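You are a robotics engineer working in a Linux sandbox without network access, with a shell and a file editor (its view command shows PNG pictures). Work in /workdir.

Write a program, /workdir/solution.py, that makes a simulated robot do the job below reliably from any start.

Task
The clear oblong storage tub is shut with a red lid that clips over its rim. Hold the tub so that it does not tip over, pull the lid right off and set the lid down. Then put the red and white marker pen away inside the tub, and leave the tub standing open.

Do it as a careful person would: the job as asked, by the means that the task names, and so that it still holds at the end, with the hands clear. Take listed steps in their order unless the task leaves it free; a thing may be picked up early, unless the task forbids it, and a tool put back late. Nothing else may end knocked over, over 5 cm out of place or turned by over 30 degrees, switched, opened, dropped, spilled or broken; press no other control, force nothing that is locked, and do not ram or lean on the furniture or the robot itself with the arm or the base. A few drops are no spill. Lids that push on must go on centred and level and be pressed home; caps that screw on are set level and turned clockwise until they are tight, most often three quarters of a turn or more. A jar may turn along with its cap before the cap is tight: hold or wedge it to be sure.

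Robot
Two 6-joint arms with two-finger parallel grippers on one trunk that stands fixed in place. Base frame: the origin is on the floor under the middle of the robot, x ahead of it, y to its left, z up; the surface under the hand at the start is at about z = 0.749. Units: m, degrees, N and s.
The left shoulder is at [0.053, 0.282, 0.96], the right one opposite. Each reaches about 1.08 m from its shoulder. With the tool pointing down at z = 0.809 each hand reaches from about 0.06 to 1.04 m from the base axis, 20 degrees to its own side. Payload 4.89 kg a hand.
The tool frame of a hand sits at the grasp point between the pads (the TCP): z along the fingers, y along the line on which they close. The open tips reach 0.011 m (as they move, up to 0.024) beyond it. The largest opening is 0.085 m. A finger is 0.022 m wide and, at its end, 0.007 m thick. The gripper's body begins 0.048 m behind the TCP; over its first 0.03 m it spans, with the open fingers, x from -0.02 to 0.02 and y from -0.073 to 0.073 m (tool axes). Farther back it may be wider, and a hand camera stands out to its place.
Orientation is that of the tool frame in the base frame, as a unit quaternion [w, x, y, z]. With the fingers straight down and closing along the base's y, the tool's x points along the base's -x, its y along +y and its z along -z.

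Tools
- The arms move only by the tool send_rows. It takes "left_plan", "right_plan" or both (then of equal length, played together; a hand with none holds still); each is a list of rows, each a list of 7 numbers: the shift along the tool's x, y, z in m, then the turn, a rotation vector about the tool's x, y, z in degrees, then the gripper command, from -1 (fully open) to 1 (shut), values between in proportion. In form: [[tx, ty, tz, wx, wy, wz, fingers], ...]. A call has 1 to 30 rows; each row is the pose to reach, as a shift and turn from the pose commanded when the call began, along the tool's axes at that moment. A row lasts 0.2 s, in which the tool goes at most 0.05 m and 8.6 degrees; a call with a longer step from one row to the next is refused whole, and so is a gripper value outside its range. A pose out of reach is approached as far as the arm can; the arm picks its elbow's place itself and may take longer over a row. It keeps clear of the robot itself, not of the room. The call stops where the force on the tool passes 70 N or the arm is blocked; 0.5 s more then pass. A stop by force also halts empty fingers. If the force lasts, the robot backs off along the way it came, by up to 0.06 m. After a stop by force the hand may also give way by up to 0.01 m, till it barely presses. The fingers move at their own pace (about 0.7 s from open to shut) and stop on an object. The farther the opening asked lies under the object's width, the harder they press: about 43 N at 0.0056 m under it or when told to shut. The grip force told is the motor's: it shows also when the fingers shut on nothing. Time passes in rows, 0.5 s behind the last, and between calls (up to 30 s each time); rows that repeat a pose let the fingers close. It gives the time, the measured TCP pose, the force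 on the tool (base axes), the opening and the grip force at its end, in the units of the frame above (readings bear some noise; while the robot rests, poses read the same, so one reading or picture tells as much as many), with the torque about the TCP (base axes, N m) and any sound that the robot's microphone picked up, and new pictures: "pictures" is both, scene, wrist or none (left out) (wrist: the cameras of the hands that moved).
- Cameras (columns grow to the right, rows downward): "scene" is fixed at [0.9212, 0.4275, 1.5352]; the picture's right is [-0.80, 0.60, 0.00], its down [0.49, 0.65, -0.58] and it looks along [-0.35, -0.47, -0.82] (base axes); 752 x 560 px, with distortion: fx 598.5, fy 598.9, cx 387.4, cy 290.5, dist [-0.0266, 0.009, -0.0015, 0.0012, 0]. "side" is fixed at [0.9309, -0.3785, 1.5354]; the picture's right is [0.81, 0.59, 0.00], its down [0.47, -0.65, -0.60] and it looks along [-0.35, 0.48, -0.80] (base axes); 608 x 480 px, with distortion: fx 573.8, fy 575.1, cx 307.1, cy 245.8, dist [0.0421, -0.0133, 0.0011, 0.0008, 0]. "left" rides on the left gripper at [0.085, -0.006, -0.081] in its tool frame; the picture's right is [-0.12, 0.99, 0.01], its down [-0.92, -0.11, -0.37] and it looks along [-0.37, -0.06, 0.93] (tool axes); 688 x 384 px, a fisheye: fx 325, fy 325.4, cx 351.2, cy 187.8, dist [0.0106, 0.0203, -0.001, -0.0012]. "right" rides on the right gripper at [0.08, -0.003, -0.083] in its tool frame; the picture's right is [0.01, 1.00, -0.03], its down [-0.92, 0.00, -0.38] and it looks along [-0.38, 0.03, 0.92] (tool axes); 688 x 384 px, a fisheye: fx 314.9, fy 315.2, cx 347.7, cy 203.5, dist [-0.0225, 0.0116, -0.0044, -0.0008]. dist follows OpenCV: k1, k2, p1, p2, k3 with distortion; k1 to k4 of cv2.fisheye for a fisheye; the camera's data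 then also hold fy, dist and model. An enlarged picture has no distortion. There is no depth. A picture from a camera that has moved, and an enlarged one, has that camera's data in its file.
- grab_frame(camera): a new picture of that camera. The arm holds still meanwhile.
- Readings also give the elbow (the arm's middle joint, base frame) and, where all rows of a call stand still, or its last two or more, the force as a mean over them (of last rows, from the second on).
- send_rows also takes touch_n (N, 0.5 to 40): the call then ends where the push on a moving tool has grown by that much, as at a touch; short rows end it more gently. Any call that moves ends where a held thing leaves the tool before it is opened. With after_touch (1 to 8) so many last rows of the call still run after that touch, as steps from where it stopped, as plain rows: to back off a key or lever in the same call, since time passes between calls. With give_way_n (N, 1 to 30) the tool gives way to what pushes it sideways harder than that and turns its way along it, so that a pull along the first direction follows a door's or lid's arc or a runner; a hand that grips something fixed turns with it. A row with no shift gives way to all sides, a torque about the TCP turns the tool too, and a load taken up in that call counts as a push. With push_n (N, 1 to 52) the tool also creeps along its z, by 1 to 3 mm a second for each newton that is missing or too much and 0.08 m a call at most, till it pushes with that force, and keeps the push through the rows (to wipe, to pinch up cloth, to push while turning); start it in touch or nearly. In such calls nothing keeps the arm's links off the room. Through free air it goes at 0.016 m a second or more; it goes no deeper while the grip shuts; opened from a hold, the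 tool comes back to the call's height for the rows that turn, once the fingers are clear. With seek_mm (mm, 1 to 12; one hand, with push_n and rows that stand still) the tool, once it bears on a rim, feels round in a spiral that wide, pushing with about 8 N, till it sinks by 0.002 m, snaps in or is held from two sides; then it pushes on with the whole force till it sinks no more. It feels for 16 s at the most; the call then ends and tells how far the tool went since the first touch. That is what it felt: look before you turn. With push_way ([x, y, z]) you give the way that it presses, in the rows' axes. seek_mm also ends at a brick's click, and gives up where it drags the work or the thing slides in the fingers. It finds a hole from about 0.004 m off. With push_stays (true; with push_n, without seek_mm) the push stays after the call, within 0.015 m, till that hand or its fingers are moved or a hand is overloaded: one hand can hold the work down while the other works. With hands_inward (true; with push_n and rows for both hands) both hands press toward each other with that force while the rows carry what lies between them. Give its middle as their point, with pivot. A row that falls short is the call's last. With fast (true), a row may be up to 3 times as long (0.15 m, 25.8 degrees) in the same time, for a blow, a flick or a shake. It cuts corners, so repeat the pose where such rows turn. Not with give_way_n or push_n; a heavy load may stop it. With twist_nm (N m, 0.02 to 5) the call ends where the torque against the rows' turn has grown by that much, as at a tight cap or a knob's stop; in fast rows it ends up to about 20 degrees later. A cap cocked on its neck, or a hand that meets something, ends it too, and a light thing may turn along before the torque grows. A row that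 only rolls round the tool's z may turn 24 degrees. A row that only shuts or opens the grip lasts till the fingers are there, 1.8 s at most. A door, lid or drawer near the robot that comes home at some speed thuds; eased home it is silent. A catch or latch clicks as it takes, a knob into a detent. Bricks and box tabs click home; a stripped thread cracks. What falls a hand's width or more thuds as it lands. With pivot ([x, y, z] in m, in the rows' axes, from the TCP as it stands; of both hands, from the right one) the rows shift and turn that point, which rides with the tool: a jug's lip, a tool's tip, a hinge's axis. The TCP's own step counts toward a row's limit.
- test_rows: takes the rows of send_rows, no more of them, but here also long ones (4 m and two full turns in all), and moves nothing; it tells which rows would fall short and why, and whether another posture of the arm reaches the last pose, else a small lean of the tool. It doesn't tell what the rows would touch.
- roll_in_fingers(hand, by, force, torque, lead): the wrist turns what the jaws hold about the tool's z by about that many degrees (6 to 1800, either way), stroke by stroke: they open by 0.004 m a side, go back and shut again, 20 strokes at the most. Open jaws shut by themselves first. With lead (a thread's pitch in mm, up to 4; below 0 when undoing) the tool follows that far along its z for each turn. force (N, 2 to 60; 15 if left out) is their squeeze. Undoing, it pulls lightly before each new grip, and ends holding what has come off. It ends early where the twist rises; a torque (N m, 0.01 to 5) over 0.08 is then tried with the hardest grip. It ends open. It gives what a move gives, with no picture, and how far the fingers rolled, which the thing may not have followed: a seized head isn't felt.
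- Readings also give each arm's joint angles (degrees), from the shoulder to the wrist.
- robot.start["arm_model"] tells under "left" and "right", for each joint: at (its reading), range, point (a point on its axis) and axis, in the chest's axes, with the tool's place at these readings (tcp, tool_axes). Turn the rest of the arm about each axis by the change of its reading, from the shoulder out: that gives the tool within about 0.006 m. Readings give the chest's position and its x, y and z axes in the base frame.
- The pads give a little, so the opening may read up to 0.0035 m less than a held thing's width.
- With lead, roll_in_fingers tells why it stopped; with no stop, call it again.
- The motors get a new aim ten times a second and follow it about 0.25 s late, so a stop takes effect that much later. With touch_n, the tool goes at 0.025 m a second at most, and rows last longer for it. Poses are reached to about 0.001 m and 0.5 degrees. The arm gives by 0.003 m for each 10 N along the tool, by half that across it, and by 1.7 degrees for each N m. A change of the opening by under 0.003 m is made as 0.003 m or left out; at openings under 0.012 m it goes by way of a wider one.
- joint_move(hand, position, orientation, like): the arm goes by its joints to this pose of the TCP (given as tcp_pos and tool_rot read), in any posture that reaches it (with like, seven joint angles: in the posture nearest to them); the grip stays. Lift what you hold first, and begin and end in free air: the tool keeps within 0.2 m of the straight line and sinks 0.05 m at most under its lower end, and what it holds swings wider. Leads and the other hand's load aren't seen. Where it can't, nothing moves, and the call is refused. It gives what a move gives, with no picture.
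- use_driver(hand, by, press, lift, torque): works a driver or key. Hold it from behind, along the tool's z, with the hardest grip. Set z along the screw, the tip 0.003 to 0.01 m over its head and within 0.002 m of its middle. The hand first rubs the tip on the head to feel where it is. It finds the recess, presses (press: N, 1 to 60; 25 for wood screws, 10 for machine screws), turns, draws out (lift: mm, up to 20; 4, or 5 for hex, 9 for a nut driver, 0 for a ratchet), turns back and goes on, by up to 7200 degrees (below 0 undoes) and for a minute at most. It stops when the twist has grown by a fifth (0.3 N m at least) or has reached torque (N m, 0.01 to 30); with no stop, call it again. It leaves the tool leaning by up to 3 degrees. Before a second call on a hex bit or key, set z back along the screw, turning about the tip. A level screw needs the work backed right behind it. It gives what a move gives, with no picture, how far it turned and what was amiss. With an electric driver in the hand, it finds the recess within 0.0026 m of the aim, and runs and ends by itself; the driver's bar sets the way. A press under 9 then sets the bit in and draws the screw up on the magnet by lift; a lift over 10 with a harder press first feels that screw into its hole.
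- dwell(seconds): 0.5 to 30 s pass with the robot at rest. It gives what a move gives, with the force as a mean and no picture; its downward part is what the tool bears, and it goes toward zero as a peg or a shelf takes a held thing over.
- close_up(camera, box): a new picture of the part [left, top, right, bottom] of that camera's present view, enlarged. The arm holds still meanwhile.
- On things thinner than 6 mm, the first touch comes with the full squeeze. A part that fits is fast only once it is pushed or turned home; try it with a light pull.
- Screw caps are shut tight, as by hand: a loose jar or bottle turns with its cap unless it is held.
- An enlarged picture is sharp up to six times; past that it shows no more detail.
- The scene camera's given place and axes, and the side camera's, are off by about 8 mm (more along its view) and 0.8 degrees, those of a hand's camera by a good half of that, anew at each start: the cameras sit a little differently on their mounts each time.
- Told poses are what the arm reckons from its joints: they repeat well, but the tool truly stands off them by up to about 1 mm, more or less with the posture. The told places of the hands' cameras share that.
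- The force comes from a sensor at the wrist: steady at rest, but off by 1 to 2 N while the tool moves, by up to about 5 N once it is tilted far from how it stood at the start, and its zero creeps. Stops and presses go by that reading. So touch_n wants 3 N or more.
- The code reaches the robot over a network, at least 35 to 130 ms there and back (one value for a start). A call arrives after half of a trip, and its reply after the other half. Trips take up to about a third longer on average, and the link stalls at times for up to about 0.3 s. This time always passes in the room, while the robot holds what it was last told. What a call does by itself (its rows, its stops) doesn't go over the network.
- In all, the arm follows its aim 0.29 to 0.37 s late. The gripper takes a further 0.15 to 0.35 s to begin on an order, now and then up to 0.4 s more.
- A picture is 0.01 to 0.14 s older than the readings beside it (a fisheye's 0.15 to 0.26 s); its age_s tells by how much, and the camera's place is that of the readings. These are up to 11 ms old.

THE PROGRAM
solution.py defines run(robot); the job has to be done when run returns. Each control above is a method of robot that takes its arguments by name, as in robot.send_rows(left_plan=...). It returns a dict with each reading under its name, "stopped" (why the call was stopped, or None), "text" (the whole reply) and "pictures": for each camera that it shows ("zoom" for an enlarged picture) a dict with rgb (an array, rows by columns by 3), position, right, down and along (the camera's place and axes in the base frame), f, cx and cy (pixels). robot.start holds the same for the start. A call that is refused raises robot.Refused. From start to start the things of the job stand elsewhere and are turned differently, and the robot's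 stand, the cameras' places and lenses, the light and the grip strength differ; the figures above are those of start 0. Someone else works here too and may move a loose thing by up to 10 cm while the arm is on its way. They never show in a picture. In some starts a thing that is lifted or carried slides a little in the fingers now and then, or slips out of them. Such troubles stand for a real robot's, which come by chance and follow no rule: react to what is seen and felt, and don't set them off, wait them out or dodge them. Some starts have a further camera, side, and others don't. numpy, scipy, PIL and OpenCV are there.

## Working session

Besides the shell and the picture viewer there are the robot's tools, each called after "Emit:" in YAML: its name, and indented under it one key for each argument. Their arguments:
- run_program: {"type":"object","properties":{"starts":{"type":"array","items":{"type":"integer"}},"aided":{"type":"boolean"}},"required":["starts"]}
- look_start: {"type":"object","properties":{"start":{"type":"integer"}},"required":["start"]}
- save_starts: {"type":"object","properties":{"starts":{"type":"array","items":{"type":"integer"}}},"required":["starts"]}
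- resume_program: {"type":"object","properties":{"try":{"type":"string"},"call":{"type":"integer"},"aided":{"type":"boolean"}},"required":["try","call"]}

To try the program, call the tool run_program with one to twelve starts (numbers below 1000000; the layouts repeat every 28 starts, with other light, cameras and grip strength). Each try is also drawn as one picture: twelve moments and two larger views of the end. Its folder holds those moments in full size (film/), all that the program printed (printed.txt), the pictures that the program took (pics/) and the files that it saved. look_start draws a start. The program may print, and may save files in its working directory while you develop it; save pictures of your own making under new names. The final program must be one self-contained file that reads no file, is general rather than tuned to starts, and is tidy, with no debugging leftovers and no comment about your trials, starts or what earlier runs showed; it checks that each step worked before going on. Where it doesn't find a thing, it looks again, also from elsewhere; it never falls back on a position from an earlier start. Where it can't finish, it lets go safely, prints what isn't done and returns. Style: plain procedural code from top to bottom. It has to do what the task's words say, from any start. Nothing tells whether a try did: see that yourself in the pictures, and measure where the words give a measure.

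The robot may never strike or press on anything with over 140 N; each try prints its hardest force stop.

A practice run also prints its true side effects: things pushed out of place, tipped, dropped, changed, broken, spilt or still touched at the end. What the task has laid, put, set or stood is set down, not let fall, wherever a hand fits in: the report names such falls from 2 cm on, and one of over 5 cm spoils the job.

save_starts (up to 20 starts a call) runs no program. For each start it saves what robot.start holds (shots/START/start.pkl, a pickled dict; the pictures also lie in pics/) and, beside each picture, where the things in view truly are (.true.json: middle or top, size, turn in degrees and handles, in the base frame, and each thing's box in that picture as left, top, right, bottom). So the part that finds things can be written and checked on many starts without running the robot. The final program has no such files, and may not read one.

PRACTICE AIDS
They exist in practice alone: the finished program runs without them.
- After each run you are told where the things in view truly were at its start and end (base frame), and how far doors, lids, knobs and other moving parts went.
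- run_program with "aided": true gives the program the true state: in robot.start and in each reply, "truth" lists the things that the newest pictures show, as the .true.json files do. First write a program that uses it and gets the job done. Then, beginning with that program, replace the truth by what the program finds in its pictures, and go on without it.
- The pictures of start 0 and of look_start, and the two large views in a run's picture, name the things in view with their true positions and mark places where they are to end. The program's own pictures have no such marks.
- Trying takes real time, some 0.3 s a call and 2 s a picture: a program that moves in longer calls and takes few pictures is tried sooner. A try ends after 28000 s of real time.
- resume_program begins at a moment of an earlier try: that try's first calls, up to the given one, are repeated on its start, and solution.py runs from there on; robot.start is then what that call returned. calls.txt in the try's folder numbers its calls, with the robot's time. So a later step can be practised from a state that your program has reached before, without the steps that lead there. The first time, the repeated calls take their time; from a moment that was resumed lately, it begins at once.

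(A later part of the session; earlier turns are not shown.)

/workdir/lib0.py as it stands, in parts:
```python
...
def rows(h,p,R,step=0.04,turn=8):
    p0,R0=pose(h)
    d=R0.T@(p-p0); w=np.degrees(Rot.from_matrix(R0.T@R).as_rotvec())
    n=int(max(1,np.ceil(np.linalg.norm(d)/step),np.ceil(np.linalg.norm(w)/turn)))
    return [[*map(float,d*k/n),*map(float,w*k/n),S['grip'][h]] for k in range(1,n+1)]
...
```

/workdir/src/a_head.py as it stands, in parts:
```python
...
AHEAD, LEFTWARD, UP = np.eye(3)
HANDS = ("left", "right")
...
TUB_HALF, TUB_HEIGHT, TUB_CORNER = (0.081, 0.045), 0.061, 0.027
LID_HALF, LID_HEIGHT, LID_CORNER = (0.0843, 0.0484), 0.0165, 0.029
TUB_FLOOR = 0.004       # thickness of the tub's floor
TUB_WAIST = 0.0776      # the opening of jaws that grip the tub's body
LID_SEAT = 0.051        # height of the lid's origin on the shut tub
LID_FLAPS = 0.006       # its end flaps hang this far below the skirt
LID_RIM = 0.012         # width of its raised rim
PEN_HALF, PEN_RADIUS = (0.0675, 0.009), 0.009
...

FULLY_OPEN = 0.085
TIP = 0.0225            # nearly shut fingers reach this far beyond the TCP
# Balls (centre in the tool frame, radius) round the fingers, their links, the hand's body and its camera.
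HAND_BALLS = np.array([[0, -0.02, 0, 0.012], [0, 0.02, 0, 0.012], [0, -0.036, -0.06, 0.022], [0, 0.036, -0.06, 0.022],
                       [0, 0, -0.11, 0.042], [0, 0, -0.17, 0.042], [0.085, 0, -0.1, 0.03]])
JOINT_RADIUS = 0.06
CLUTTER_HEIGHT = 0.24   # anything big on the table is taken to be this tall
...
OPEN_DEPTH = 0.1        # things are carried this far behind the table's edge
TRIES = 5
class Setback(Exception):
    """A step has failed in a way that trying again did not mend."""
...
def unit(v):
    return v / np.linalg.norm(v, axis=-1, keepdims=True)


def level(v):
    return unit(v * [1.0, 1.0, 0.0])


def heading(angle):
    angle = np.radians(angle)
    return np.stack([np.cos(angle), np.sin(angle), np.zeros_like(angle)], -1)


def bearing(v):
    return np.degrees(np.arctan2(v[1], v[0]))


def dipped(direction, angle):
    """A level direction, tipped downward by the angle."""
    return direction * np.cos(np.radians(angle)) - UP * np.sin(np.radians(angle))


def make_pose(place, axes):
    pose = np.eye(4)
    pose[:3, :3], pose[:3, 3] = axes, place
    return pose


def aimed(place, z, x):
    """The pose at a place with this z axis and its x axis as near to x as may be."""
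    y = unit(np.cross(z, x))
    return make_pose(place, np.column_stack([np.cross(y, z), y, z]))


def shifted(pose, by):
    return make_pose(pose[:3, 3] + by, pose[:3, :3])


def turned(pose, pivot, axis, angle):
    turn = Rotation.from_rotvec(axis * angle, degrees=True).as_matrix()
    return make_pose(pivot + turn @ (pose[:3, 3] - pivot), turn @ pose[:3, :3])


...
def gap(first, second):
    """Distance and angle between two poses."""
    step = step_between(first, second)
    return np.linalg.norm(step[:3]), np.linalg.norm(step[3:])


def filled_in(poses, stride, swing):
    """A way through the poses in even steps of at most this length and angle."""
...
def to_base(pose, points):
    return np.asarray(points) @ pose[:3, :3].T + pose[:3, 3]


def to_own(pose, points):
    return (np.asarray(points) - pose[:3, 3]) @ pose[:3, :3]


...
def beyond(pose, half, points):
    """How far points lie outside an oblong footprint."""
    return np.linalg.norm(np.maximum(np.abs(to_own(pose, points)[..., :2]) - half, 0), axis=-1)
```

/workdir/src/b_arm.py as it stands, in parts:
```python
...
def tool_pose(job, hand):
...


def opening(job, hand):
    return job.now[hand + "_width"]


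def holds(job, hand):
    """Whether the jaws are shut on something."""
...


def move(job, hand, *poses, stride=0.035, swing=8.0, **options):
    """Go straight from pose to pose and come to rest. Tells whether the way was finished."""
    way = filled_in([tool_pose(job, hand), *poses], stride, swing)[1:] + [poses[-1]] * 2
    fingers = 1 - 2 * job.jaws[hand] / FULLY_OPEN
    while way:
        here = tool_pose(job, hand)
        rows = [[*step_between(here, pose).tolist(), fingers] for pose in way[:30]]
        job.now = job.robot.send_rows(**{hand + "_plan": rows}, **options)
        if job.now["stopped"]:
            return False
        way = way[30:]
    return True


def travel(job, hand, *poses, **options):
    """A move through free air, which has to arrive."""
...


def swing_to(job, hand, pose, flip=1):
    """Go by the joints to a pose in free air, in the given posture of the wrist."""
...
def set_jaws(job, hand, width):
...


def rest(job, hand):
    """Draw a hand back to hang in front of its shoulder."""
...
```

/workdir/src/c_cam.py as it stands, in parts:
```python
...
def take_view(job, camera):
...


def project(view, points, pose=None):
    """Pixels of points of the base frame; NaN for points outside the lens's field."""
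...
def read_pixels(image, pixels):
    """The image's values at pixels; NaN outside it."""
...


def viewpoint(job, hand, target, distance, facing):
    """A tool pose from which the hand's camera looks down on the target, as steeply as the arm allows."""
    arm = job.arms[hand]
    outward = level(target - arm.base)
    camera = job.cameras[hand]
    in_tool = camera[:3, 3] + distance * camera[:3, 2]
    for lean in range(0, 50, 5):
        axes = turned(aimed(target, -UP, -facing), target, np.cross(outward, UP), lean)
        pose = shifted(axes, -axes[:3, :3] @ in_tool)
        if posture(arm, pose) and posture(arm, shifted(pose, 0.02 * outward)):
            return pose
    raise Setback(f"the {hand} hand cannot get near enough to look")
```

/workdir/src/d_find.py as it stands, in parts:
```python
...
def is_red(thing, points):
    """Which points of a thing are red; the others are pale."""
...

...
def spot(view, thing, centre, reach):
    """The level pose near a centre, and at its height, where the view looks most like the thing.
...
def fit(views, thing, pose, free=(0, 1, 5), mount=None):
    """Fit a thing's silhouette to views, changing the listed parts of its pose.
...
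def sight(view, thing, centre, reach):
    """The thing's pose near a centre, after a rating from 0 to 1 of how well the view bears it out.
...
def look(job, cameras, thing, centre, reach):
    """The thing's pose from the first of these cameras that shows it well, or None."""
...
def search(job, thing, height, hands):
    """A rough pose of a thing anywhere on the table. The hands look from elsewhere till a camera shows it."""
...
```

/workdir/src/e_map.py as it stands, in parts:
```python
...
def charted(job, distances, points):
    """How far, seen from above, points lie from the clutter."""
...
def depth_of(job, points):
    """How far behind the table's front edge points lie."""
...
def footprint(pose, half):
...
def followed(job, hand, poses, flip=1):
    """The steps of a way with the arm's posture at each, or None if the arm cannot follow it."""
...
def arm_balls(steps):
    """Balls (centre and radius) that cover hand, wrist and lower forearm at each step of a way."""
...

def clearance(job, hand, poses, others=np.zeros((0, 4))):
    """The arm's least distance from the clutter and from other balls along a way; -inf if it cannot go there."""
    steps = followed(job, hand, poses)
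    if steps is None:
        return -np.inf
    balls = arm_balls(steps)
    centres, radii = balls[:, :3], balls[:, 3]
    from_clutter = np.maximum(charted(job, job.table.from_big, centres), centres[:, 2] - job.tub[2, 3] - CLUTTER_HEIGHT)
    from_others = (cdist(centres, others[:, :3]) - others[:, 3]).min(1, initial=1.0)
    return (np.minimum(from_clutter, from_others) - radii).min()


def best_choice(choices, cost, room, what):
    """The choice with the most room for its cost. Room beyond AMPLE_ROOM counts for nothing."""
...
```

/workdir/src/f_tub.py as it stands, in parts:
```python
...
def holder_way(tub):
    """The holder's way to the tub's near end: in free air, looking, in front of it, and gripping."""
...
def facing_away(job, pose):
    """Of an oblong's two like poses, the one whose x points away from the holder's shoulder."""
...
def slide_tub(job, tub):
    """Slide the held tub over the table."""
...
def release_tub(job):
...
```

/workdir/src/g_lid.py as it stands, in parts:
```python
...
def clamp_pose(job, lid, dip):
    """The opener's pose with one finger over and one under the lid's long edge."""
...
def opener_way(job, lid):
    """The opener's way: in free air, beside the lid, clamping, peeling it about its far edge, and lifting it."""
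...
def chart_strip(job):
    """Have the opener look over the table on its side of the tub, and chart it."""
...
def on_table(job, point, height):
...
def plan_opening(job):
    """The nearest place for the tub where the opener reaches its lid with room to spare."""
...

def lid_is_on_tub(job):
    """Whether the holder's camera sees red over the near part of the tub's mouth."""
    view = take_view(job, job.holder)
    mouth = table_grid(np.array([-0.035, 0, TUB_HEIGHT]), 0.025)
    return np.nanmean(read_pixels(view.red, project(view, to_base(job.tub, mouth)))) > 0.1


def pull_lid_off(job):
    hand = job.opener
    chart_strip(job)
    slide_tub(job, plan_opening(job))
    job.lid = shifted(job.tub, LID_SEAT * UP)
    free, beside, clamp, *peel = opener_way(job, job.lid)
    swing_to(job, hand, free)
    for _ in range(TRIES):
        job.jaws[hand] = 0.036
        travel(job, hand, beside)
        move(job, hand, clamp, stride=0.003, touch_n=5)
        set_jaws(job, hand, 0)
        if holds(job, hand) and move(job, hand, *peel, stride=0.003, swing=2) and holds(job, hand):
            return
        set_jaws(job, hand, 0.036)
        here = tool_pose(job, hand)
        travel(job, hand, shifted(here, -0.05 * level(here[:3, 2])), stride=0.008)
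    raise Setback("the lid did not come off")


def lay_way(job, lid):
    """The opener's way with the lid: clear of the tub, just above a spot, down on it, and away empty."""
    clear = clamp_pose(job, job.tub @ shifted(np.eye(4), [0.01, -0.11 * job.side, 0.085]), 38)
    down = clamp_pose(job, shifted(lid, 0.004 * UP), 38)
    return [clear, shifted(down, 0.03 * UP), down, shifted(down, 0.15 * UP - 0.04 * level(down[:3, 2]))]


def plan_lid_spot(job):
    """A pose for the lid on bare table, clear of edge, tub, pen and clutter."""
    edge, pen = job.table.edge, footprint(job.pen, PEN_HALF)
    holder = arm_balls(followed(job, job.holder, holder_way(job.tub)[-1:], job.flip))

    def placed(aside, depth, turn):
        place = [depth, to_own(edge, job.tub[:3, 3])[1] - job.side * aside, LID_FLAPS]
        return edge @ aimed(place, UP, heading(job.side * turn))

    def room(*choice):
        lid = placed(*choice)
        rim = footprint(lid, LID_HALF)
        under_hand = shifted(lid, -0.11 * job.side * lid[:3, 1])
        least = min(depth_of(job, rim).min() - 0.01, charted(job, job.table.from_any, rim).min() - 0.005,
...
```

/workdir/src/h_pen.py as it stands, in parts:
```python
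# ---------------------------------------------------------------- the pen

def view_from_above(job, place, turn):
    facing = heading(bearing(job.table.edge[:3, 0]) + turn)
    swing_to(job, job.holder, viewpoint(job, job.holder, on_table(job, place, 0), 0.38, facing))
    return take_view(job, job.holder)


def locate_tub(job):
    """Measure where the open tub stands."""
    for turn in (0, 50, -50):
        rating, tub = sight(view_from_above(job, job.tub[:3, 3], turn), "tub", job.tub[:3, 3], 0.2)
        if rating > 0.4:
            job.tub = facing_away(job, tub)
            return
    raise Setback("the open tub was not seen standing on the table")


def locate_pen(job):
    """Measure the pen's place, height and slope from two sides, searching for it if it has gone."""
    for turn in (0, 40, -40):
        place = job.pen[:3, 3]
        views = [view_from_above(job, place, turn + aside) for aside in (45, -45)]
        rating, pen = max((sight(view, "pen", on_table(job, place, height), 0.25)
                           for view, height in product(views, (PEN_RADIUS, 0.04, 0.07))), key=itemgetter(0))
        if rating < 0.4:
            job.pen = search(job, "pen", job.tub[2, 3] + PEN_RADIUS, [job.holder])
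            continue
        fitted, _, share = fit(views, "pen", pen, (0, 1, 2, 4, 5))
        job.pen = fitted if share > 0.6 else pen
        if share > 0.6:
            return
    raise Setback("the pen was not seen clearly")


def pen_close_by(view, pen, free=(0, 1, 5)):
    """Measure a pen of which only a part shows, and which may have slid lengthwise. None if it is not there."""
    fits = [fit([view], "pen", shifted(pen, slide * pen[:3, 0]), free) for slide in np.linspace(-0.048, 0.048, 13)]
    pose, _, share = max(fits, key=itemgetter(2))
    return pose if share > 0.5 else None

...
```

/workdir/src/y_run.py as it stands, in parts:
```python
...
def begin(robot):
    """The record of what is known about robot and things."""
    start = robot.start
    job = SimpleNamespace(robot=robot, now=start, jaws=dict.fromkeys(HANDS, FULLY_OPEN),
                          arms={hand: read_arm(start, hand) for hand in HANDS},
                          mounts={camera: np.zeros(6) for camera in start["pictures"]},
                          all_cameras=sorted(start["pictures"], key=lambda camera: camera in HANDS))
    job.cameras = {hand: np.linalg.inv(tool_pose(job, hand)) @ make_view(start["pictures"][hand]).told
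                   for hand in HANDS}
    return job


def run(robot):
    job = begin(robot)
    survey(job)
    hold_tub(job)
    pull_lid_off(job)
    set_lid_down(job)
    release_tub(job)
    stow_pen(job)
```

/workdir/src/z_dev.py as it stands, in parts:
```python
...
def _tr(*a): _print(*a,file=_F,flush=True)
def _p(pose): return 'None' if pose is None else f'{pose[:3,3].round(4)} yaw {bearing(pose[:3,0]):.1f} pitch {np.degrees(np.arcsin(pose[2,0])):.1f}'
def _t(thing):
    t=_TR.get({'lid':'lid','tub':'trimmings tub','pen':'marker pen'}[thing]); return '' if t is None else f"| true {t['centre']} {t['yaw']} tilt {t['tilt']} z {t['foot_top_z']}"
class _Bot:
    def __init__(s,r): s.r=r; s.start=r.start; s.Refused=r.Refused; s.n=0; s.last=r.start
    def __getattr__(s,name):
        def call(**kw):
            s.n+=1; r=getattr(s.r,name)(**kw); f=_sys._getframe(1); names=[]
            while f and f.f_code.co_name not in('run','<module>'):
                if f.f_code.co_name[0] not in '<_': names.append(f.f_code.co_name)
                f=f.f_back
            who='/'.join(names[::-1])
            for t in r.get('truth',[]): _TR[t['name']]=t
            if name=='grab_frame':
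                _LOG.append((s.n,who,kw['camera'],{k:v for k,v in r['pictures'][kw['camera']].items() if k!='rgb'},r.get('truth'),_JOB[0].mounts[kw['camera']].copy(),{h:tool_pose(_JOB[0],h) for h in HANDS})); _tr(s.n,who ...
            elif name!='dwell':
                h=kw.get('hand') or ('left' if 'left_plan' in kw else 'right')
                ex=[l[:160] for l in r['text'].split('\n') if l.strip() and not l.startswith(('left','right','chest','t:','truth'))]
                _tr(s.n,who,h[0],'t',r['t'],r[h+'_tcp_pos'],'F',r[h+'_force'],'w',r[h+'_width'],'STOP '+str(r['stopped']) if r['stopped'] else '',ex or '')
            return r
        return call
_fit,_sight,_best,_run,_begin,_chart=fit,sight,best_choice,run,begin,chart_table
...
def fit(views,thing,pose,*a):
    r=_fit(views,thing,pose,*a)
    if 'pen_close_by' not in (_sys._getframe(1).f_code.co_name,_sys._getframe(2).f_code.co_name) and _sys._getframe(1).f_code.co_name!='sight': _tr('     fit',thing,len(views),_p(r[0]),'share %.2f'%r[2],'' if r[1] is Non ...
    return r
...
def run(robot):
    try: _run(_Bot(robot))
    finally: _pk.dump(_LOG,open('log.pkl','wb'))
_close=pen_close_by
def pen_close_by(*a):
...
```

View /workdir/runs/019_start9/hand.png

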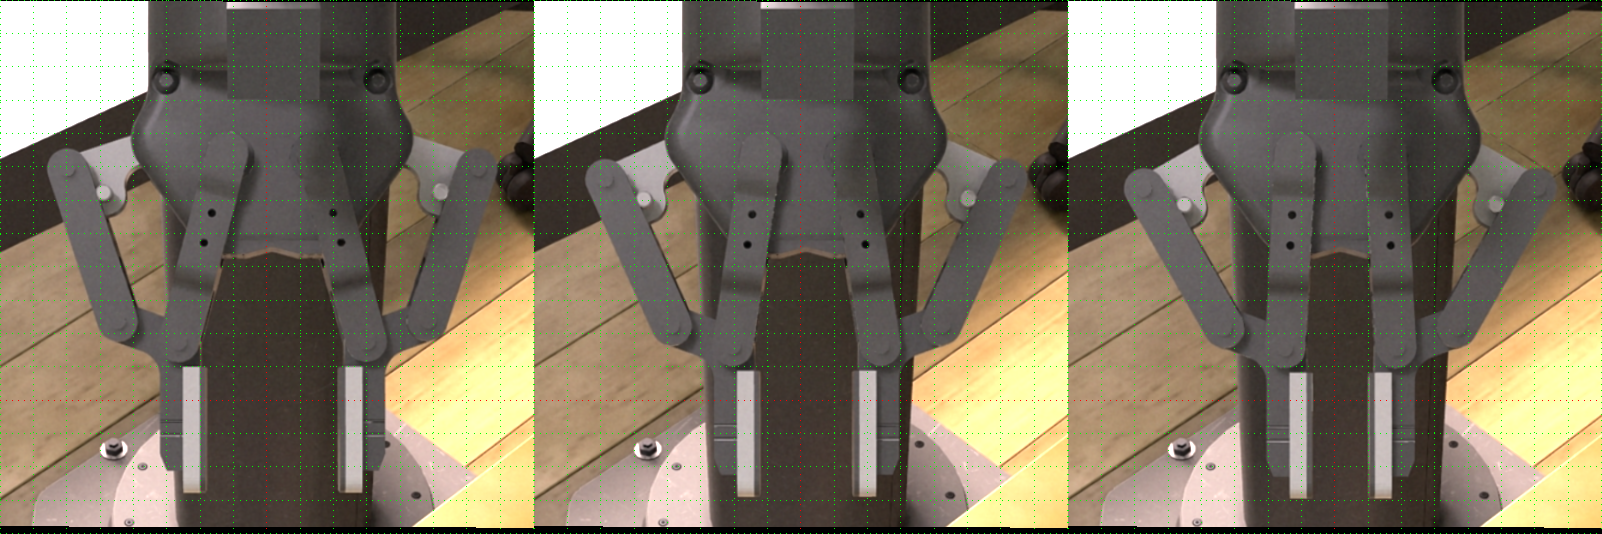

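```bash
cd /workdir && python - <<'E'
def sub(p,old,new):
    s=open(p).read(); assert s.count(old)==1,(p,old); open(p,'w').write(s.replace(old,new))
def between(p,a,b,new):
    s=open(p).read(); i=s.index(a); j=s.index(b,i) if b else len(s); open(p,'w').write(s[:i]+new+s[j:])
between('src/a_head.py','# Balls (centre in the tool','JOINT_RADIUS','''# Balls (centre in the tool frame, radius) round the fingers, their knuckles and links, the hand's body and its camera.
HAND_BALLS = np.array([[0, -0.019, 0.004, 0.012], [0, 0.019, 0.004, 0.012], [0, -0.038, -0.032, 0.013],
                       [0, 0.038, -0.032, 0.013], [0, -0.045, -0.065, 0.02], [0, 0.045, -0.065, 0.02],
                       [0, 0, -0.11, 0.042], [0, 0, -0.17, 0.042], [0.085, 0, -0.1, 0.03]])
NO_BALLS = np.zeros((0, 4))
''')
sub('src/a_head.py','FULLY_OPEN = 0.085\n','FULLY_OPEN, AJAR = 0.085, 0.036\n')
sub('src/e_map.py','others=np.zeros((0, 4))','others=NO_BALLS')
sub('src/c_cam.py','''    for lean in range(0, 50, 5):''','''    other = tool_pose(job, HANDS[hand == HANDS[0]])
    for lean in range(0, 50, 5):''')
sub('src/c_cam.py','''shifted(pose, 0.02 * outward)):''','''shifted(pose, 0.02 * outward)) and gap(pose, other)[0] > 0.25:''')
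between('src/g_lid.py','def lid_is_on_tub',None,'''def pull_lid_off(job):
    """Peel the lid off the held tub. It is off once it has popped or has come up with the hand."""
    hand = job.opener
    chart_strip(job)
    slide_tub(job, plan_opening(job))
    job.lid = shifted(job.tub, LID_SEAT * UP)
    free, beside, clamp, *peel = opener_way(job, job.lid)
    swing_to(job, hand, free)
    job.jaws[hand] = AJAR
    for _ in range(TRIES):
        travel(job, hand, beside)
        move(job, hand, clamp, stride=0.003, touch_n=5)
        set_jaws(job, hand, 0)
        job.popped = False
        lifted = holds(job, hand) and move(job, hand, *peel, stride=0.003, swing=2) and holds(job, hand)
        if lifted or job.popped:
            return
        unclamp(job)
    raise Setback("the lid did not come off")


def unclamp(job):
    """Open the opener, keeping its lower finger where it is, and draw it back level."""
    hand = job.opener
    here = tool_pose(job, hand)
    eased = shifted(here, 0.008 * np.sign(here[2, 1]) * here[:3, 1] + 0.001 * UP)
    job.jaws[hand] = AJAR
    move(job, hand, eased, stride=0.002)
    travel(job, hand, shifted(eased, -0.04 * level(here[:3, 2])), stride=0.004)


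def lay_way(job, lid):
    """The opener's way with the lid: clear of the tub, just above a spot, down on it, and away empty."""
    clear = clamp_pose(job, job.tub @ shifted(np.eye(4), [0.01, -0.11 * job.side, 0.085]), 38)
    down = clamp_pose(job, shifted(lid, 0.004 * UP), 38)
    return [clear, shifted(down, 0.03 * UP), down, shifted(down, 0.15 * UP - 0.04 * level(down[:3, 2]))]


def plan_lid_spot(job, arm_room):
    """A pose for the lid on bare table, clear of edge, tub, pen and clutter, and with room for the arm."""
    edge, pen = job.table.edge, footprint(job.pen, PEN_HALF)

    def placed(aside, depth, turn):
        place = [depth, to_own(edge, job.tub[:3, 3])[1] - job.side * aside, LID_FLAPS]
        return edge @ aimed(place, UP, heading(job.side * turn))

    def room(*choice):
        lid = placed(*choice)
        rim = footprint(lid, LID_HALF)
        under_hand = shifted(lid, -0.11 * job.side * lid[:3, 1])
        least = min(depth_of(job, rim).min() - 0.01, charted(job, job.table.from_any, rim).min() - 0.005,
                    beyond(job.tub, TUB_HALF, rim).min() - 0.035, beyond(job.home, TUB_HALF, rim).min() - 0.035,
                    beyond(lid, LID_HALF, pen).min() - 0.03, beyond(under_hand, (0.025, 0.07), pen).min() - 0.015)
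        return min(least, arm_room(lid)) if least > -0.012 else -np.inf

    return placed(*best_choice(product(np.arange(0.14, 0.6, 0.02), np.arange(0.07, 0.2, 0.01), range(-90, 31, 15)),
                               lambda aside, depth, turn: 0.02 * aside + 0.01 * abs(depth - 0.12) + 0.00004 * abs(turn),
                               room, "set the lid down"))


def lay_lid(job):
    """Carry the clamped lid to bare table and lower it. Tells whether it was felt to land on the table."""
    hand = job.opener
    pen = look(job, job.all_cameras, "pen", on_table(job, job.pen[:3, 3], PEN_RADIUS), 0.25)
    if pen is not None and gap(pen, job.pen)[0] > 0.035:
        job.pen = pen
    holder = arm_balls(followed(job, job.holder, holder_way(job.tub)[-1:], job.flip))
    clear, low, down, _ = lay_way(job, plan_lid_spot(job, lambda lid: clearance(job, hand, lay_way(job, lid), holder)))
    if move(job, hand, clear, low, stride=0.015, swing=5) and holds(job, hand):
        move(job, hand, shifted(down, -0.012 * UP), stride=0.002, touch_n=4)
    job.lid = tool_pose(job, hand) @ np.linalg.inv(clamp_pose(job, np.eye(4), 38))
    return holds(job, hand) and gap(tool_pose(job, hand), down)[0] < 0.009


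def withdraw_opener(job):
    """Take the opener up over the table's edge, and then back to its shoulder. Returns its view from above."""
    hand, inward = job.opener, job.table.edge[:3, 0]
    unclamp(job)
    here = tool_pose(job, hand)
    move(job, hand, make_pose(on_table(job, here[:3, 3], 0.18), here[:3, :3]))
    place = on_table(job, here[:3, 3] - depth_of(job, here[:3, 3]) * inward, 0)
    swing_to(job, hand, viewpoint(job, hand, place, 0.42, level(place - job.arms[hand].base)))
    view = take_view(job, hand)
    rest(job, hand)
    return view


def set_lid_down(job):
    """Lay the lid on the table and let go of the tub. A lid that has gone astray is seen to by the holder."""
    landed = holds(job, job.opener) and lay_lid(job)
    rating, lid = sight(withdraw_opener(job), "lid", on_table(job, job.lid[:3, 3], LID_FLAPS), 0.03)
    release_tub(job)
    if landed and rating > 0.4:
        job.lid = lid
    else:
        settle_lid(job)


''')
open('src/h_pinch.py','w').write('''# ---------------------------------------------------------------- working from above

def view_from_above(job, place, turn):
    facing = heading(bearing(job.table.edge[:3, 0]) + turn)
    swing_to(job, job.holder, viewpoint(job, job.holder, on_table(job, place, 0), 0.38, facing))
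    return take_view(job, job.holder)


def locate_tub(job):
    """Measure where the open tub stands."""
    for turn in (0, 50, -50):
        rating, tub = sight(view_from_above(job, job.tub[:3, 3], turn), "tub", job.tub[:3, 3], 0.15)
        if rating > 0.4:
            job.tub = facing_away(job, tub)
            return
    raise Setback("the open tub was not seen standing on the table")


def locate(job, thing, pose):
    """Measure the place, height and slope of lid or pen from two sides, searching for it if it has gone."""
    lowest, free = (PEN_RADIUS, (0, 1, 2, 4, 5)) if thing == "pen" else (LID_FLAPS, range(6))
    for turn in (0, 40, -40):
        views = [view_from_above(job, pose[:3, 3], turn + aside) for aside in (45, -45)]
        found = []
        for view, rise in product(views, (0, 0.03, 0.06)):
            score, guess = spot(view, thing, on_table(job, pose[:3, 3], lowest + rise), 0.25)
            fitted, _, share = fit(views, thing, guess, free)
            found.append((min(score, 0.5) * share, fitted))
        rating, fitted = max(found, key=itemgetter(0))
        if rating > 0.3:
            return fitted
        if turn:
            pose = search(job, thing, job.tub[2, 3] + lowest, [job.holder])
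    raise Setback(f"the {thing} was not seen clearly")


def pinch_way(job, bar, end, pitch, roll):
    """The way to pinch a bar (the pen or a rim) with the fingertips: over open table, just above it, and at it."""
    centre, along = bar[:3, 3], end * level(bar[:3, 0])
    grip = aimed(centre + 0.015 * UP, -UP, along)
    grip = turned(turned(grip, centre, np.cross(UP, along), pitch), centre, along, roll)
    grip = shifted(grip, -(np.abs(np.sin(np.radians([pitch, roll]))) @ [0.011, 0.02]) * grip[:3, 2])
    hover = shifted(grip, -0.06 * grip[:3, 2])
    inward = job.table.edge[:3, 0]
    return [shifted(hover, 0.06 * UP + (OPEN_DEPTH - depth_of(job, centre)) * inward), hover, grip]


def plan_pinch(job, bar, others=NO_BALLS):
    """Toward which of a bar's ends the camera points, and how the hand leans along and across the bar."""
    return best_choice(product((1, -1), range(-20, 21, 5), (0, -5, 5, -10, 10)),
                       lambda end, pitch, roll: 0.0005 * abs(pitch) + 0.0008 * abs(roll),
                       lambda *pinch: clearance(job, job.holder, pinch_way(job, bar, *pinch), others),
                       "reach down to a loose thing")


def hover_over(job, way):
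    swing_to(job, job.holder, way[0])
    job.jaws[job.holder] = AJAR
    travel(job, job.holder, way[1], stride=0.02)


def reach_down(job, way):
    """Feel the way down to a pinch. Tells whether the fingers got deep enough."""
    hand = job.holder
    if not move(job, hand, *way[1:], stride=0.004, touch_n=4):
        move(job, hand, shifted(tool_pose(job, hand), 0.002 * UP))
    return gap(tool_pose(job, hand), way[-1])[0] < 0.007


def rise_open(job):
    """Take the holder straight up, clear of the tub, and open it so that its camera has a free view."""
    hand = job.holder
    here = tool_pose(job, hand)
    move(job, hand, make_pose(on_table(job, here[:3, 3], 0.15), here[:3, :3]), stride=0.015)
    set_jaws(job, hand, FULLY_OPEN)


def move_lid(job):
    """Pinch the loose lid by the higher of its long rims and lay it on bare table."""
    hand = job.holder
    to_rim = max(([0, side * (LID_HALF[1] - LID_RIM / 2), LID_HEIGHT - 0.002] for side in (1, -1)),
                 key=lambda point: to_base(job.lid, point)[2])
    rim = aimed(to_base(job.lid, to_rim), UP, job.lid[:3, 0])
    way = pinch_way(job, rim, *plan_pinch(job, rim))
    hover_over(job, way)
    if reach_down(job, way):
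        set_jaws(job, hand, 0)
    if holds(job, hand):
        grip = tool_pose(job, hand)
        raised = shifted(grip, 0.04 * UP)
        hanging = shifted(rim, -rim[:3, :3] @ to_rim)

        def way_to(lid):
            lid = lid if lid[:3, 0] @ hanging[:3, 0] > 0 else turned(lid, lid[:3, 3], UP, 180)
            down = lid @ np.linalg.inv(hanging) @ grip
            return [shifted(down, (raised[2, 3] - down[2, 3]) * UP), shifted(down, -0.01 * UP)]

        lid = plan_lid_spot(job, lambda lid: clearance(job, hand, way_to(lid)))
        over, down = way_to(lid)
        if move(job, hand, raised, over, stride=0.01, swing=5):
            move(job, hand, down, stride=0.003, touch_n=4)
        job.lid = tool_pose(job, hand) @ np.linalg.inv(grip) @ hanging
        set_jaws(job, hand, AJAR)
    rise_open(job)


def settle_lid(job):
    """See to it that the lid lies flat on the table, clear of the tub."""
    for _ in range(TRIES):
        job.lid = locate(job, "lid", job.lid)
        rim = footprint(job.lid, LID_HALF)
        if rim[:, 2].max() < job.tub[2, 3] + LID_FLAPS + 0.008 and beyond(job.tub, TUB_HALF, rim).min() > 0.005:
            return
        move_lid(job)
    raise Setback("the lid does not lie flat on the table")


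''')
import os; os.remove('src/h_pen.py')
open('src/i_pen.py','w').write('''# ---------------------------------------------------------------- the pen

def lined_up(view, pen):
    """The pen's pose, slid lengthwise to where the view shows its red and white parts."""
    ridge = np.outer(np.linspace(-0.12, 0.12, 241), AHEAD) + PEN_RADIUS * UP
    red = np.nan_to_num(np.sign(read_pixels(view.red, project(view, to_base(pen, ridge))) - 0.08))
    pattern = is_red("pen", ridge) & (np.abs(ridge[:, 0]) < PEN_HALF[0])
    match = np.correlate(red, pattern, "same") - 100 * np.abs(ridge[:, 0])
    return shifted(pen, ridge[match.argmax(), 0] * pen[:3, 0])


def pen_lies_still(job):
    """Measure the pen from close by. Tells whether it is where it was."""
    view = take_view(job, job.holder)
    pen, _, share = fit([view], "pen", lined_up(view, job.pen))
    if share < 0.45 or gap(pen, job.pen)[0] > 0.008:
        return False
    job.pen = pen
    return True


def push_tub(job, aside):
    """Push the open tub sideways by this much, with both fingers against the inside of its wall."""
    hand = job.holder
    way = pinch_way(job, job.tub @ aimed(0.033 * UP, UP, LEFTWARD), 1, 0, 0)
    bar = job.tub @ aimed(0.033 * UP, UP, LEFTWARD)
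    way = pinch_way(job, bar, *plan_pinch(job, bar))
    swing_to(job, hand, way[0])
    job.jaws[hand] = 0.055
    if reach_down(job, way):
        across = np.sign(aside) * job.tub[:3, 1]
        move(job, hand, shifted(way[-1], (abs(aside) + TUB_PLAY) * across), stride=0.004, touch_n=6)
        pushed = max((tool_pose(job, hand)[:3, 3] - way[-1][:3, 3]) @ across - TUB_PLAY, 0)
        move(job, hand, shifted(way[-1], pushed * across), stride=0.008)
        job.tub = shifted(job.tub, pushed * across)
        job.aside += np.sign(aside) * pushed
    rise_open(job)


def pick_pen_up(job):
    """Pinch the pen, or else clear away what leaves no room for the hand. Tells whether the pen is in the fingers."""
    hand = job.holder
    if job.pen[2, 3] - job.tub[2, 3] < PEN_RADIUS + 0.006:
        job.pen = aimed(on_table(job, job.pen[:3, 3], PEN_RADIUS), UP, job.pen[:3, 0])
    tub, lid = (np.pad(footprint(shifted(pose, height * UP), half), ((0, 0), (0, 1)))
                for pose, half, height in [(job.tub, TUB_HALF, TUB_HEIGHT), (job.lid, LID_HALF, LID_HEIGHT)])
    pinch = plan_pinch(job, job.pen, np.vstack([tub, lid]))
    way = pinch_way(job, job.pen, *pinch)
    if clearance(job, hand, way, tub) < min(clearance(job, hand, way), 0.003):
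        push_tub(job, -0.07 * np.sign(to_own(job.tub, job.pen[:3, 3])[1]))
    elif clearance(job, hand, way, lid) < min(clearance(job, hand, way), 0.0):
        move_lid(job)
        settle_lid(job)
    else:
        hover_over(job, way)
        if pen_lies_still(job) and reach_down(job, pinch_way(job, job.pen, *pinch)) and pen_lies_still(job):
            set_jaws(job, hand, 0)
            job.in_hand = np.linalg.inv(tool_pose(job, hand)) @ job.pen
    return holds(job, hand)


def tub_way(job, end, lean):
    """The poses that hold the pen along the tub: over its middle, inside its rim and on its floor."""
    along = job.in_hand[:3, 0] * np.sign(job.in_hand[0, 0])
    in_tool = aimed(job.in_hand[:3, 3], unit(np.cross(along, LEFTWARD)), along)
    floor = job.tub @ aimed((TUB_FLOOR + PEN_RADIUS) * UP, dipped(AHEAD, 90 - lean), end * AHEAD)
    return [shifted(floor @ np.linalg.inv(in_tool), height * UP) for height in (0.08, 0.04, 0)]


def carry_way(job, above):
    """The pen's way to a pose above the tub.

    It goes low and square to the table's edge, so that it neither falls far nor rolls off should it slip.
    """
    here = tool_pose(job, job.holder)
    out = shifted(here, (OPEN_DEPTH - depth_of(job, here[:3, 3])) * job.table.edge[:3, 0])
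    way = []
    for pose in filled_in([here, out, make_pose(out[:3, 3], above[:3, :3]), above], 0.014, 7.5):
        pen = pose @ job.in_hand
        from_tub = beyond(job.tub, TUB_HALF, pen[:3, 3])
        height = np.interp(from_tub, [0.075, 0.11], [(above @ job.in_hand)[2, 3], job.tub[2, 3] + 0.045])
        way.append(shifted(pose, (height - pen[2, 3]) * UP))
    return way


def take_aim(job):
    """Measure the pen in the fingers, and the tub below it."""
    view, tool = take_view(job, job.holder), tool_pose(job, job.holder)
    job.in_hand = np.linalg.inv(tool) @ lined_up(view, tool @ job.in_hand)
    tub, _, share = fit([view], "tub", job.tub)
    if share > 0.4:
        job.tub = tub
    return share > 0.4


def let_pen_go(job, floor):
    """Lower the pen till it or the hand touches, and ease the fingers off it."""
    hand = job.holder
    move(job, hand, floor, stride=0.0018, touch_n=3)
    job.jaws[hand] = opening(job, hand) + 0.007
    move(job, hand, shifted(tool_pose(job, hand), 0.002 * UP), stride=0.0006)


def put_pen_in(job):
    """Carry the pen to the tub and lay it inside. If that will not do, it goes back on the table."""
    hand, taken_from = job.holder, tool_pose(job, job.holder)

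    def room(*choice):
        above, _, floor = tub_way(job, *choice)
        return clearance(job, hand, [*carry_way(job, above), floor])

    choice = best_choice(product((1, -1), range(0, 21, 4)),
                         lambda end, lean: 0.00005 * gap(taken_from, tub_way(job, end, lean)[0])[1] + 0.001 * lean,
                         room, "bring the pen to the tub")
    way = carry_way(job, tub_way(job, *choice)[0])
    if move(job, hand, *way) and take_aim(job):
        above, inside, floor = tub_way(job, *choice)
        if move(job, hand, above, inside, stride=0.003, touch_n=3):
            let_pen_go(job, floor)
    if holds(job, hand) and move(job, hand, *way[::-1]):
        let_pen_go(job, taken_from)
    job.pen = tool_pose(job, hand) @ job.in_hand


def pen_is_inside(job):
    ends = to_own(job.tub, to_base(job.pen, np.outer([1, -1], PEN_HALF[0] * AHEAD)))
    return (np.abs(ends) < [*TUB_HALF, TUB_HEIGHT - 2 * PEN_RADIUS]).all()


def stow_pen(job):
    job.aside = 0.0
    for _ in range(3 * TRIES):
        locate_tub(job)
        job.pen = locate(job, "pen", job.pen)
        if not pen_is_inside(job):
            if pick_pen_up(job):
                put_pen_in(job)
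            rise_open(job)
        elif abs(job.aside) > 0.02:
            push_tub(job, -job.aside)
        else:
            rest(job, job.holder)
            return
    raise Setback("the pen did not get into the tub")


''')
sub('src/i_pen.py','''    way = pinch_way(job, job.tub @ aimed(0.033 * UP, UP, LEFTWARD), 1, 0, 0)\n''','')
sub('src/a_head.py','LID_SEAT =','TUB_PLAY = 0.023        # fingers in its middle go this far sideways till they meet the wall\nLID_SEAT =')
sub('src/b_arm.py','''        if job.now["stopped"]:
            return False
        way''','''        job.popped |= "heard: pop" in job.now["text"]
        if job.now["stopped"]:
            return False
        way''')
sub('src/y_run.py','now=start, jaws','now=start, popped=False, jaws')
between('src/y_run.py','def run(robot)',None,'''def let_go(job, hand):
    """Lower what a hand carries till it touches, open the hand and draw it back."""
    if holds(job, hand) and opening(job, hand) < AJAR:
        here = tool_pose(job, hand)
        move(job, hand, make_pose(on_table(job, here[:3, 3], 0.02), here[:3, :3]), stride=0.004, touch_n=4)
    set_jaws(job, hand, min(opening(job, hand) + 0.012, FULLY_OPEN))
    here = tool_pose(job, hand)
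    move(job, hand, shifted(here, -0.1 * here[:3, 2]), stride=0.005, touch_n=10)


def run(robot):
    job = begin(robot)
    steps = [(survey, "finding tub and pen"), (hold_tub, "holding the tub"), (pull_lid_off, "pulling the lid off"),
             (set_lid_down, "setting the lid down"), (stow_pen, "putting the pen into the tub")]
    for done, (step, _) in enumerate(steps):
        try:
            step(job)
        except (Setback, robot.Refused) as trouble:
            print(f"Stopped, because {trouble}. Not done: {', '.join(name for _, name in steps[done:])}.")
            for hand in sorted(HANDS, key=lambda hand: opening(job, hand)):
                let_go(job, hand)
            return
    print("The lid lies on the table, and the pen is inside the open tub.")


''')
E
grep -h "heard" runs/017*/trace.txt | sed 's/ [lr] t .*w / w /' | cut -c1-260 | sort | uniq -c; grep -h "set_lid_down/move.*STOP" runs/01[67]*/trace.txt | cut -c1-80 | head -3
```

```text
      1 31 pull_lid_off/move w 0.0203  ['heard: pop']
      4 31 pull_lid_off/move w 0.0204  ['heard: pop']
      1 31 pull_lid_off/move w 0.0208  ['heard: pop']
      1 32 pull_lid_off/move w 0.0203  ['heard: pop']
      2 32 pull_lid_off/move w 0.0204  ['heard: pop']
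      1 32 pull_lid_off/move w 0.0205  ['heard: pop']
39 set_lid_down/move r t 77.4 [0.4854, -0.2893, 0.7845] F [0.4, -2.5, -3.5] w 0.
35 set_lid_down/move r t 71.5 [0.5731, -0.243, 0.7838] F [-0.7, 1.6, -1.8] w 0.0
37 set_lid_down/move r t 76.3 [0.5483, -0.0164, 0.7703] F [0.2, -0.4, 2.3] w 0.0
```

```bash
cd /workdir && cat > ed.py <<'E'
def sub(p,old,new):
    p='/workdir/src/'+p; s=open(p).read(); assert s.count(old)==1,(p,old,s.count(old)); open(p,'w').write(s.replace(old,new))
def between(p,a,b,new):
    p='/workdir/src/'+p; s=open(p).read(); i=s.index(a); j=s.index(b,i) if b else len(s); open(p,'w').write(s[:i]+new+s[j:])
E
python - <<'E'
from ed import *
sub('g_lid.py','''    eased = shifted(here, 0.008 * np.sign(here[2, 1]) * here[:3, 1] + 0.001 * UP)''','''    eased = shifted(here, (AJAR - opening(job, hand)) / 2 * np.sign(here[2, 1]) * here[:3, 1] + 0.001 * UP)''')
sub('h_pinch.py','''    lowest, free = (PEN_RADIUS, (0, 1, 2, 4, 5)) if thing == "pen" else (LID_FLAPS, range(6))''','''    lowest, reach, free = (PEN_RADIUS, 0.25, (0, 1, 2, 4, 5)) if thing == "pen" else (LID_FLAPS, 0.12, range(6))''')
sub('h_pinch.py','lowest + rise), 0.25)','lowest + rise), reach)')
sub('h_pinch.py','way[-1])[0] < 0.007','way[-1])[0] < 0.012')
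between('i_pen.py','def pick_pen_up','def tub_way','''def pick_pen_up(job):
    """Pinch the pen, or else clear away what leaves no room for the hand. Tells whether the pen is in the fingers."""
    hand = job.holder
    on_bare_table = job.pen[2, 3] - job.tub[2, 3] < PEN_RADIUS + 0.006
    if on_bare_table:
        job.pen = aimed(on_table(job, job.pen[:3, 3], PEN_RADIUS), UP, job.pen[:3, 0])
    tub, lid = (np.pad(footprint(shifted(pose, height * UP), half), ((0, 0), (0, 1)))
                for pose, half, height in [(job.tub, TUB_HALF, TUB_HEIGHT), (job.lid, LID_HALF, LID_HEIGHT)])
    pinch = plan_pinch(job, job.pen, np.vstack([tub, lid]))
    way = pinch_way(job, job.pen, *pinch)
    tight = min(clearance(job, hand, way), 0.002) if on_bare_table else -np.inf
    if clearance(job, hand, way, tub) < tight:
        push_tub(job, -0.07 * np.sign(to_own(job.tub, job.pen[:3, 3])[1]))
    elif clearance(job, hand, way, lid) < tight:
        move_lid(job)
        settle_lid(job)
    else:
        hover_over(job, way)
        if pen_lies_still(job) and reach_down(job, pinch_way(job, job.pen, *pinch)) and pen_lies_still(job):
            set_jaws(job, hand, 0)
            job.in_hand = np.linalg.inv(tool_pose(job, hand)) @ job.pen
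    return holds(job, hand)


''')
sub('i_pen.py','''        way.append(shifted(pose, (height - pen[2, 3]) * UP))''','''        way.append(shifted(pose, (height - pen[2, 3] + PEN_HALF[0] * abs(pen[2, 0])) * UP))''')
sub('i_pen.py','''    if move(job, hand, *way) and take_aim(job):''','''    if move(job, hand, *way, stride=0.016) and holds(job, hand) and take_aim(job):''')
sub('i_pen.py','move(job, hand, *way[::-1]):','move(job, hand, *way[::-1], stride=0.016):')
between('z_dev.py','_close=pen_close_by',None,'''_close,_locate=lined_up,locate
def lined_up(*a):
    r=_close(*a); _tr('     close',_p(r),_t('pen')); return r
def locate(job,thing,pose):
    r=_locate(job,thing,pose); _tr('     LOCATED',thing,_p(r),'tilt %.0f'%np.degrees(np.arccos(r[2,2])),_t(thing)); return r
''')
between('z_dev.py',"    if 'pen_close_by' not in"," _tr('     fit'","    if _sys._getframe(1).f_code.co_name not in('sight',):")
sub('z_dev.py','''            s.n+=1; r=getattr(s.r,name)(**kw); f=''','''            s.n+=1; f=''')
sub('z_dev.py','''            for t in r.get('truth',[])''','''            r=_drop(s.r,who,kw) or getattr(s.r,name)(**kw)
            for t in r.get('truth',[])''')
sub('z_dev.py','class _Bot:','''_DROPS=[]
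def _drop(robot,who,kw):
    key=[k for k in kw if k.endswith('_plan')]
    if not(_DROPS and key and who.endswith(_DROPS[0][0]) and 'touch_n' not in kw and kw[key[0]][0][6]==1): return
    key=key[0]; rows=kw[key]; k=_DROPS[0][1]
    if k>len(rows) and len(rows)==30: _DROPS[0][1]-=30; return
    if k<0 and len(rows)==30: return
    _DROPS.pop(0); k=max(1,min(k,len(rows)) if k>0 else len(rows)+k); text=''
    if 'pen' in who: robot.send_rows(**{key:[r[:6]+[1 if i<k-1 else 0] for i,r in enumerate(rows[:k+2])]})
    else:
        text=robot.send_rows(**{key:rows[:k]})['text']; robot.send_rows(**{key:[[0,0,0,0,0,0,0]]*2+[[0,0,-0.04,0,0,0,0]]*4})
    r=robot.send_rows(**{key:[[0,0,0,0,0,0,1]]*4}); r['stopped']='DEV DROP'; r['text']+=text; return r
class _Bot:''')
sub('z_dev.py','''    try: _run(''','''    _DROPS[:]=_PLAN(np.random.default_rng(int(robot.start['pictures']['scene']['rgb'].sum()))); _tr('DROPS',_DROPS)
    try: _run(''')
E
cat > src/zz_plan.py <<'E'
def _PLAN(g): return [['pull_lid_off/move',int(g.integers(10,24))] if g.random()<0.35 else ['lay_lid/move',int(g.integers(1,9))],['put_pen_in/move',int(g.integers(-14,-4))]]
E
cat src/*.py > solution.py; python -m pyflakes solution.py 2>/dev/null | head; cat > sh.sh <<'E'
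# usage: sh.sh run start [from-pattern]
grep -v "sight\|take_view\|view_from_above\|   fit " /workdir/runs/$1_start$2/trace.txt | grep -A300 "${3:-DROPS}" | sed 's/stow_pen\///; s/set_lid_down\///; s/ F \[[^]]*\]//; s/ t [0-9.]* / /; s/STOP stopped in row \([0-9]*\) ([a-z]* hand): the force on the tool changed.*/TOUCH \1/' | cut -c1-165
E
```

```text
(no output)
```

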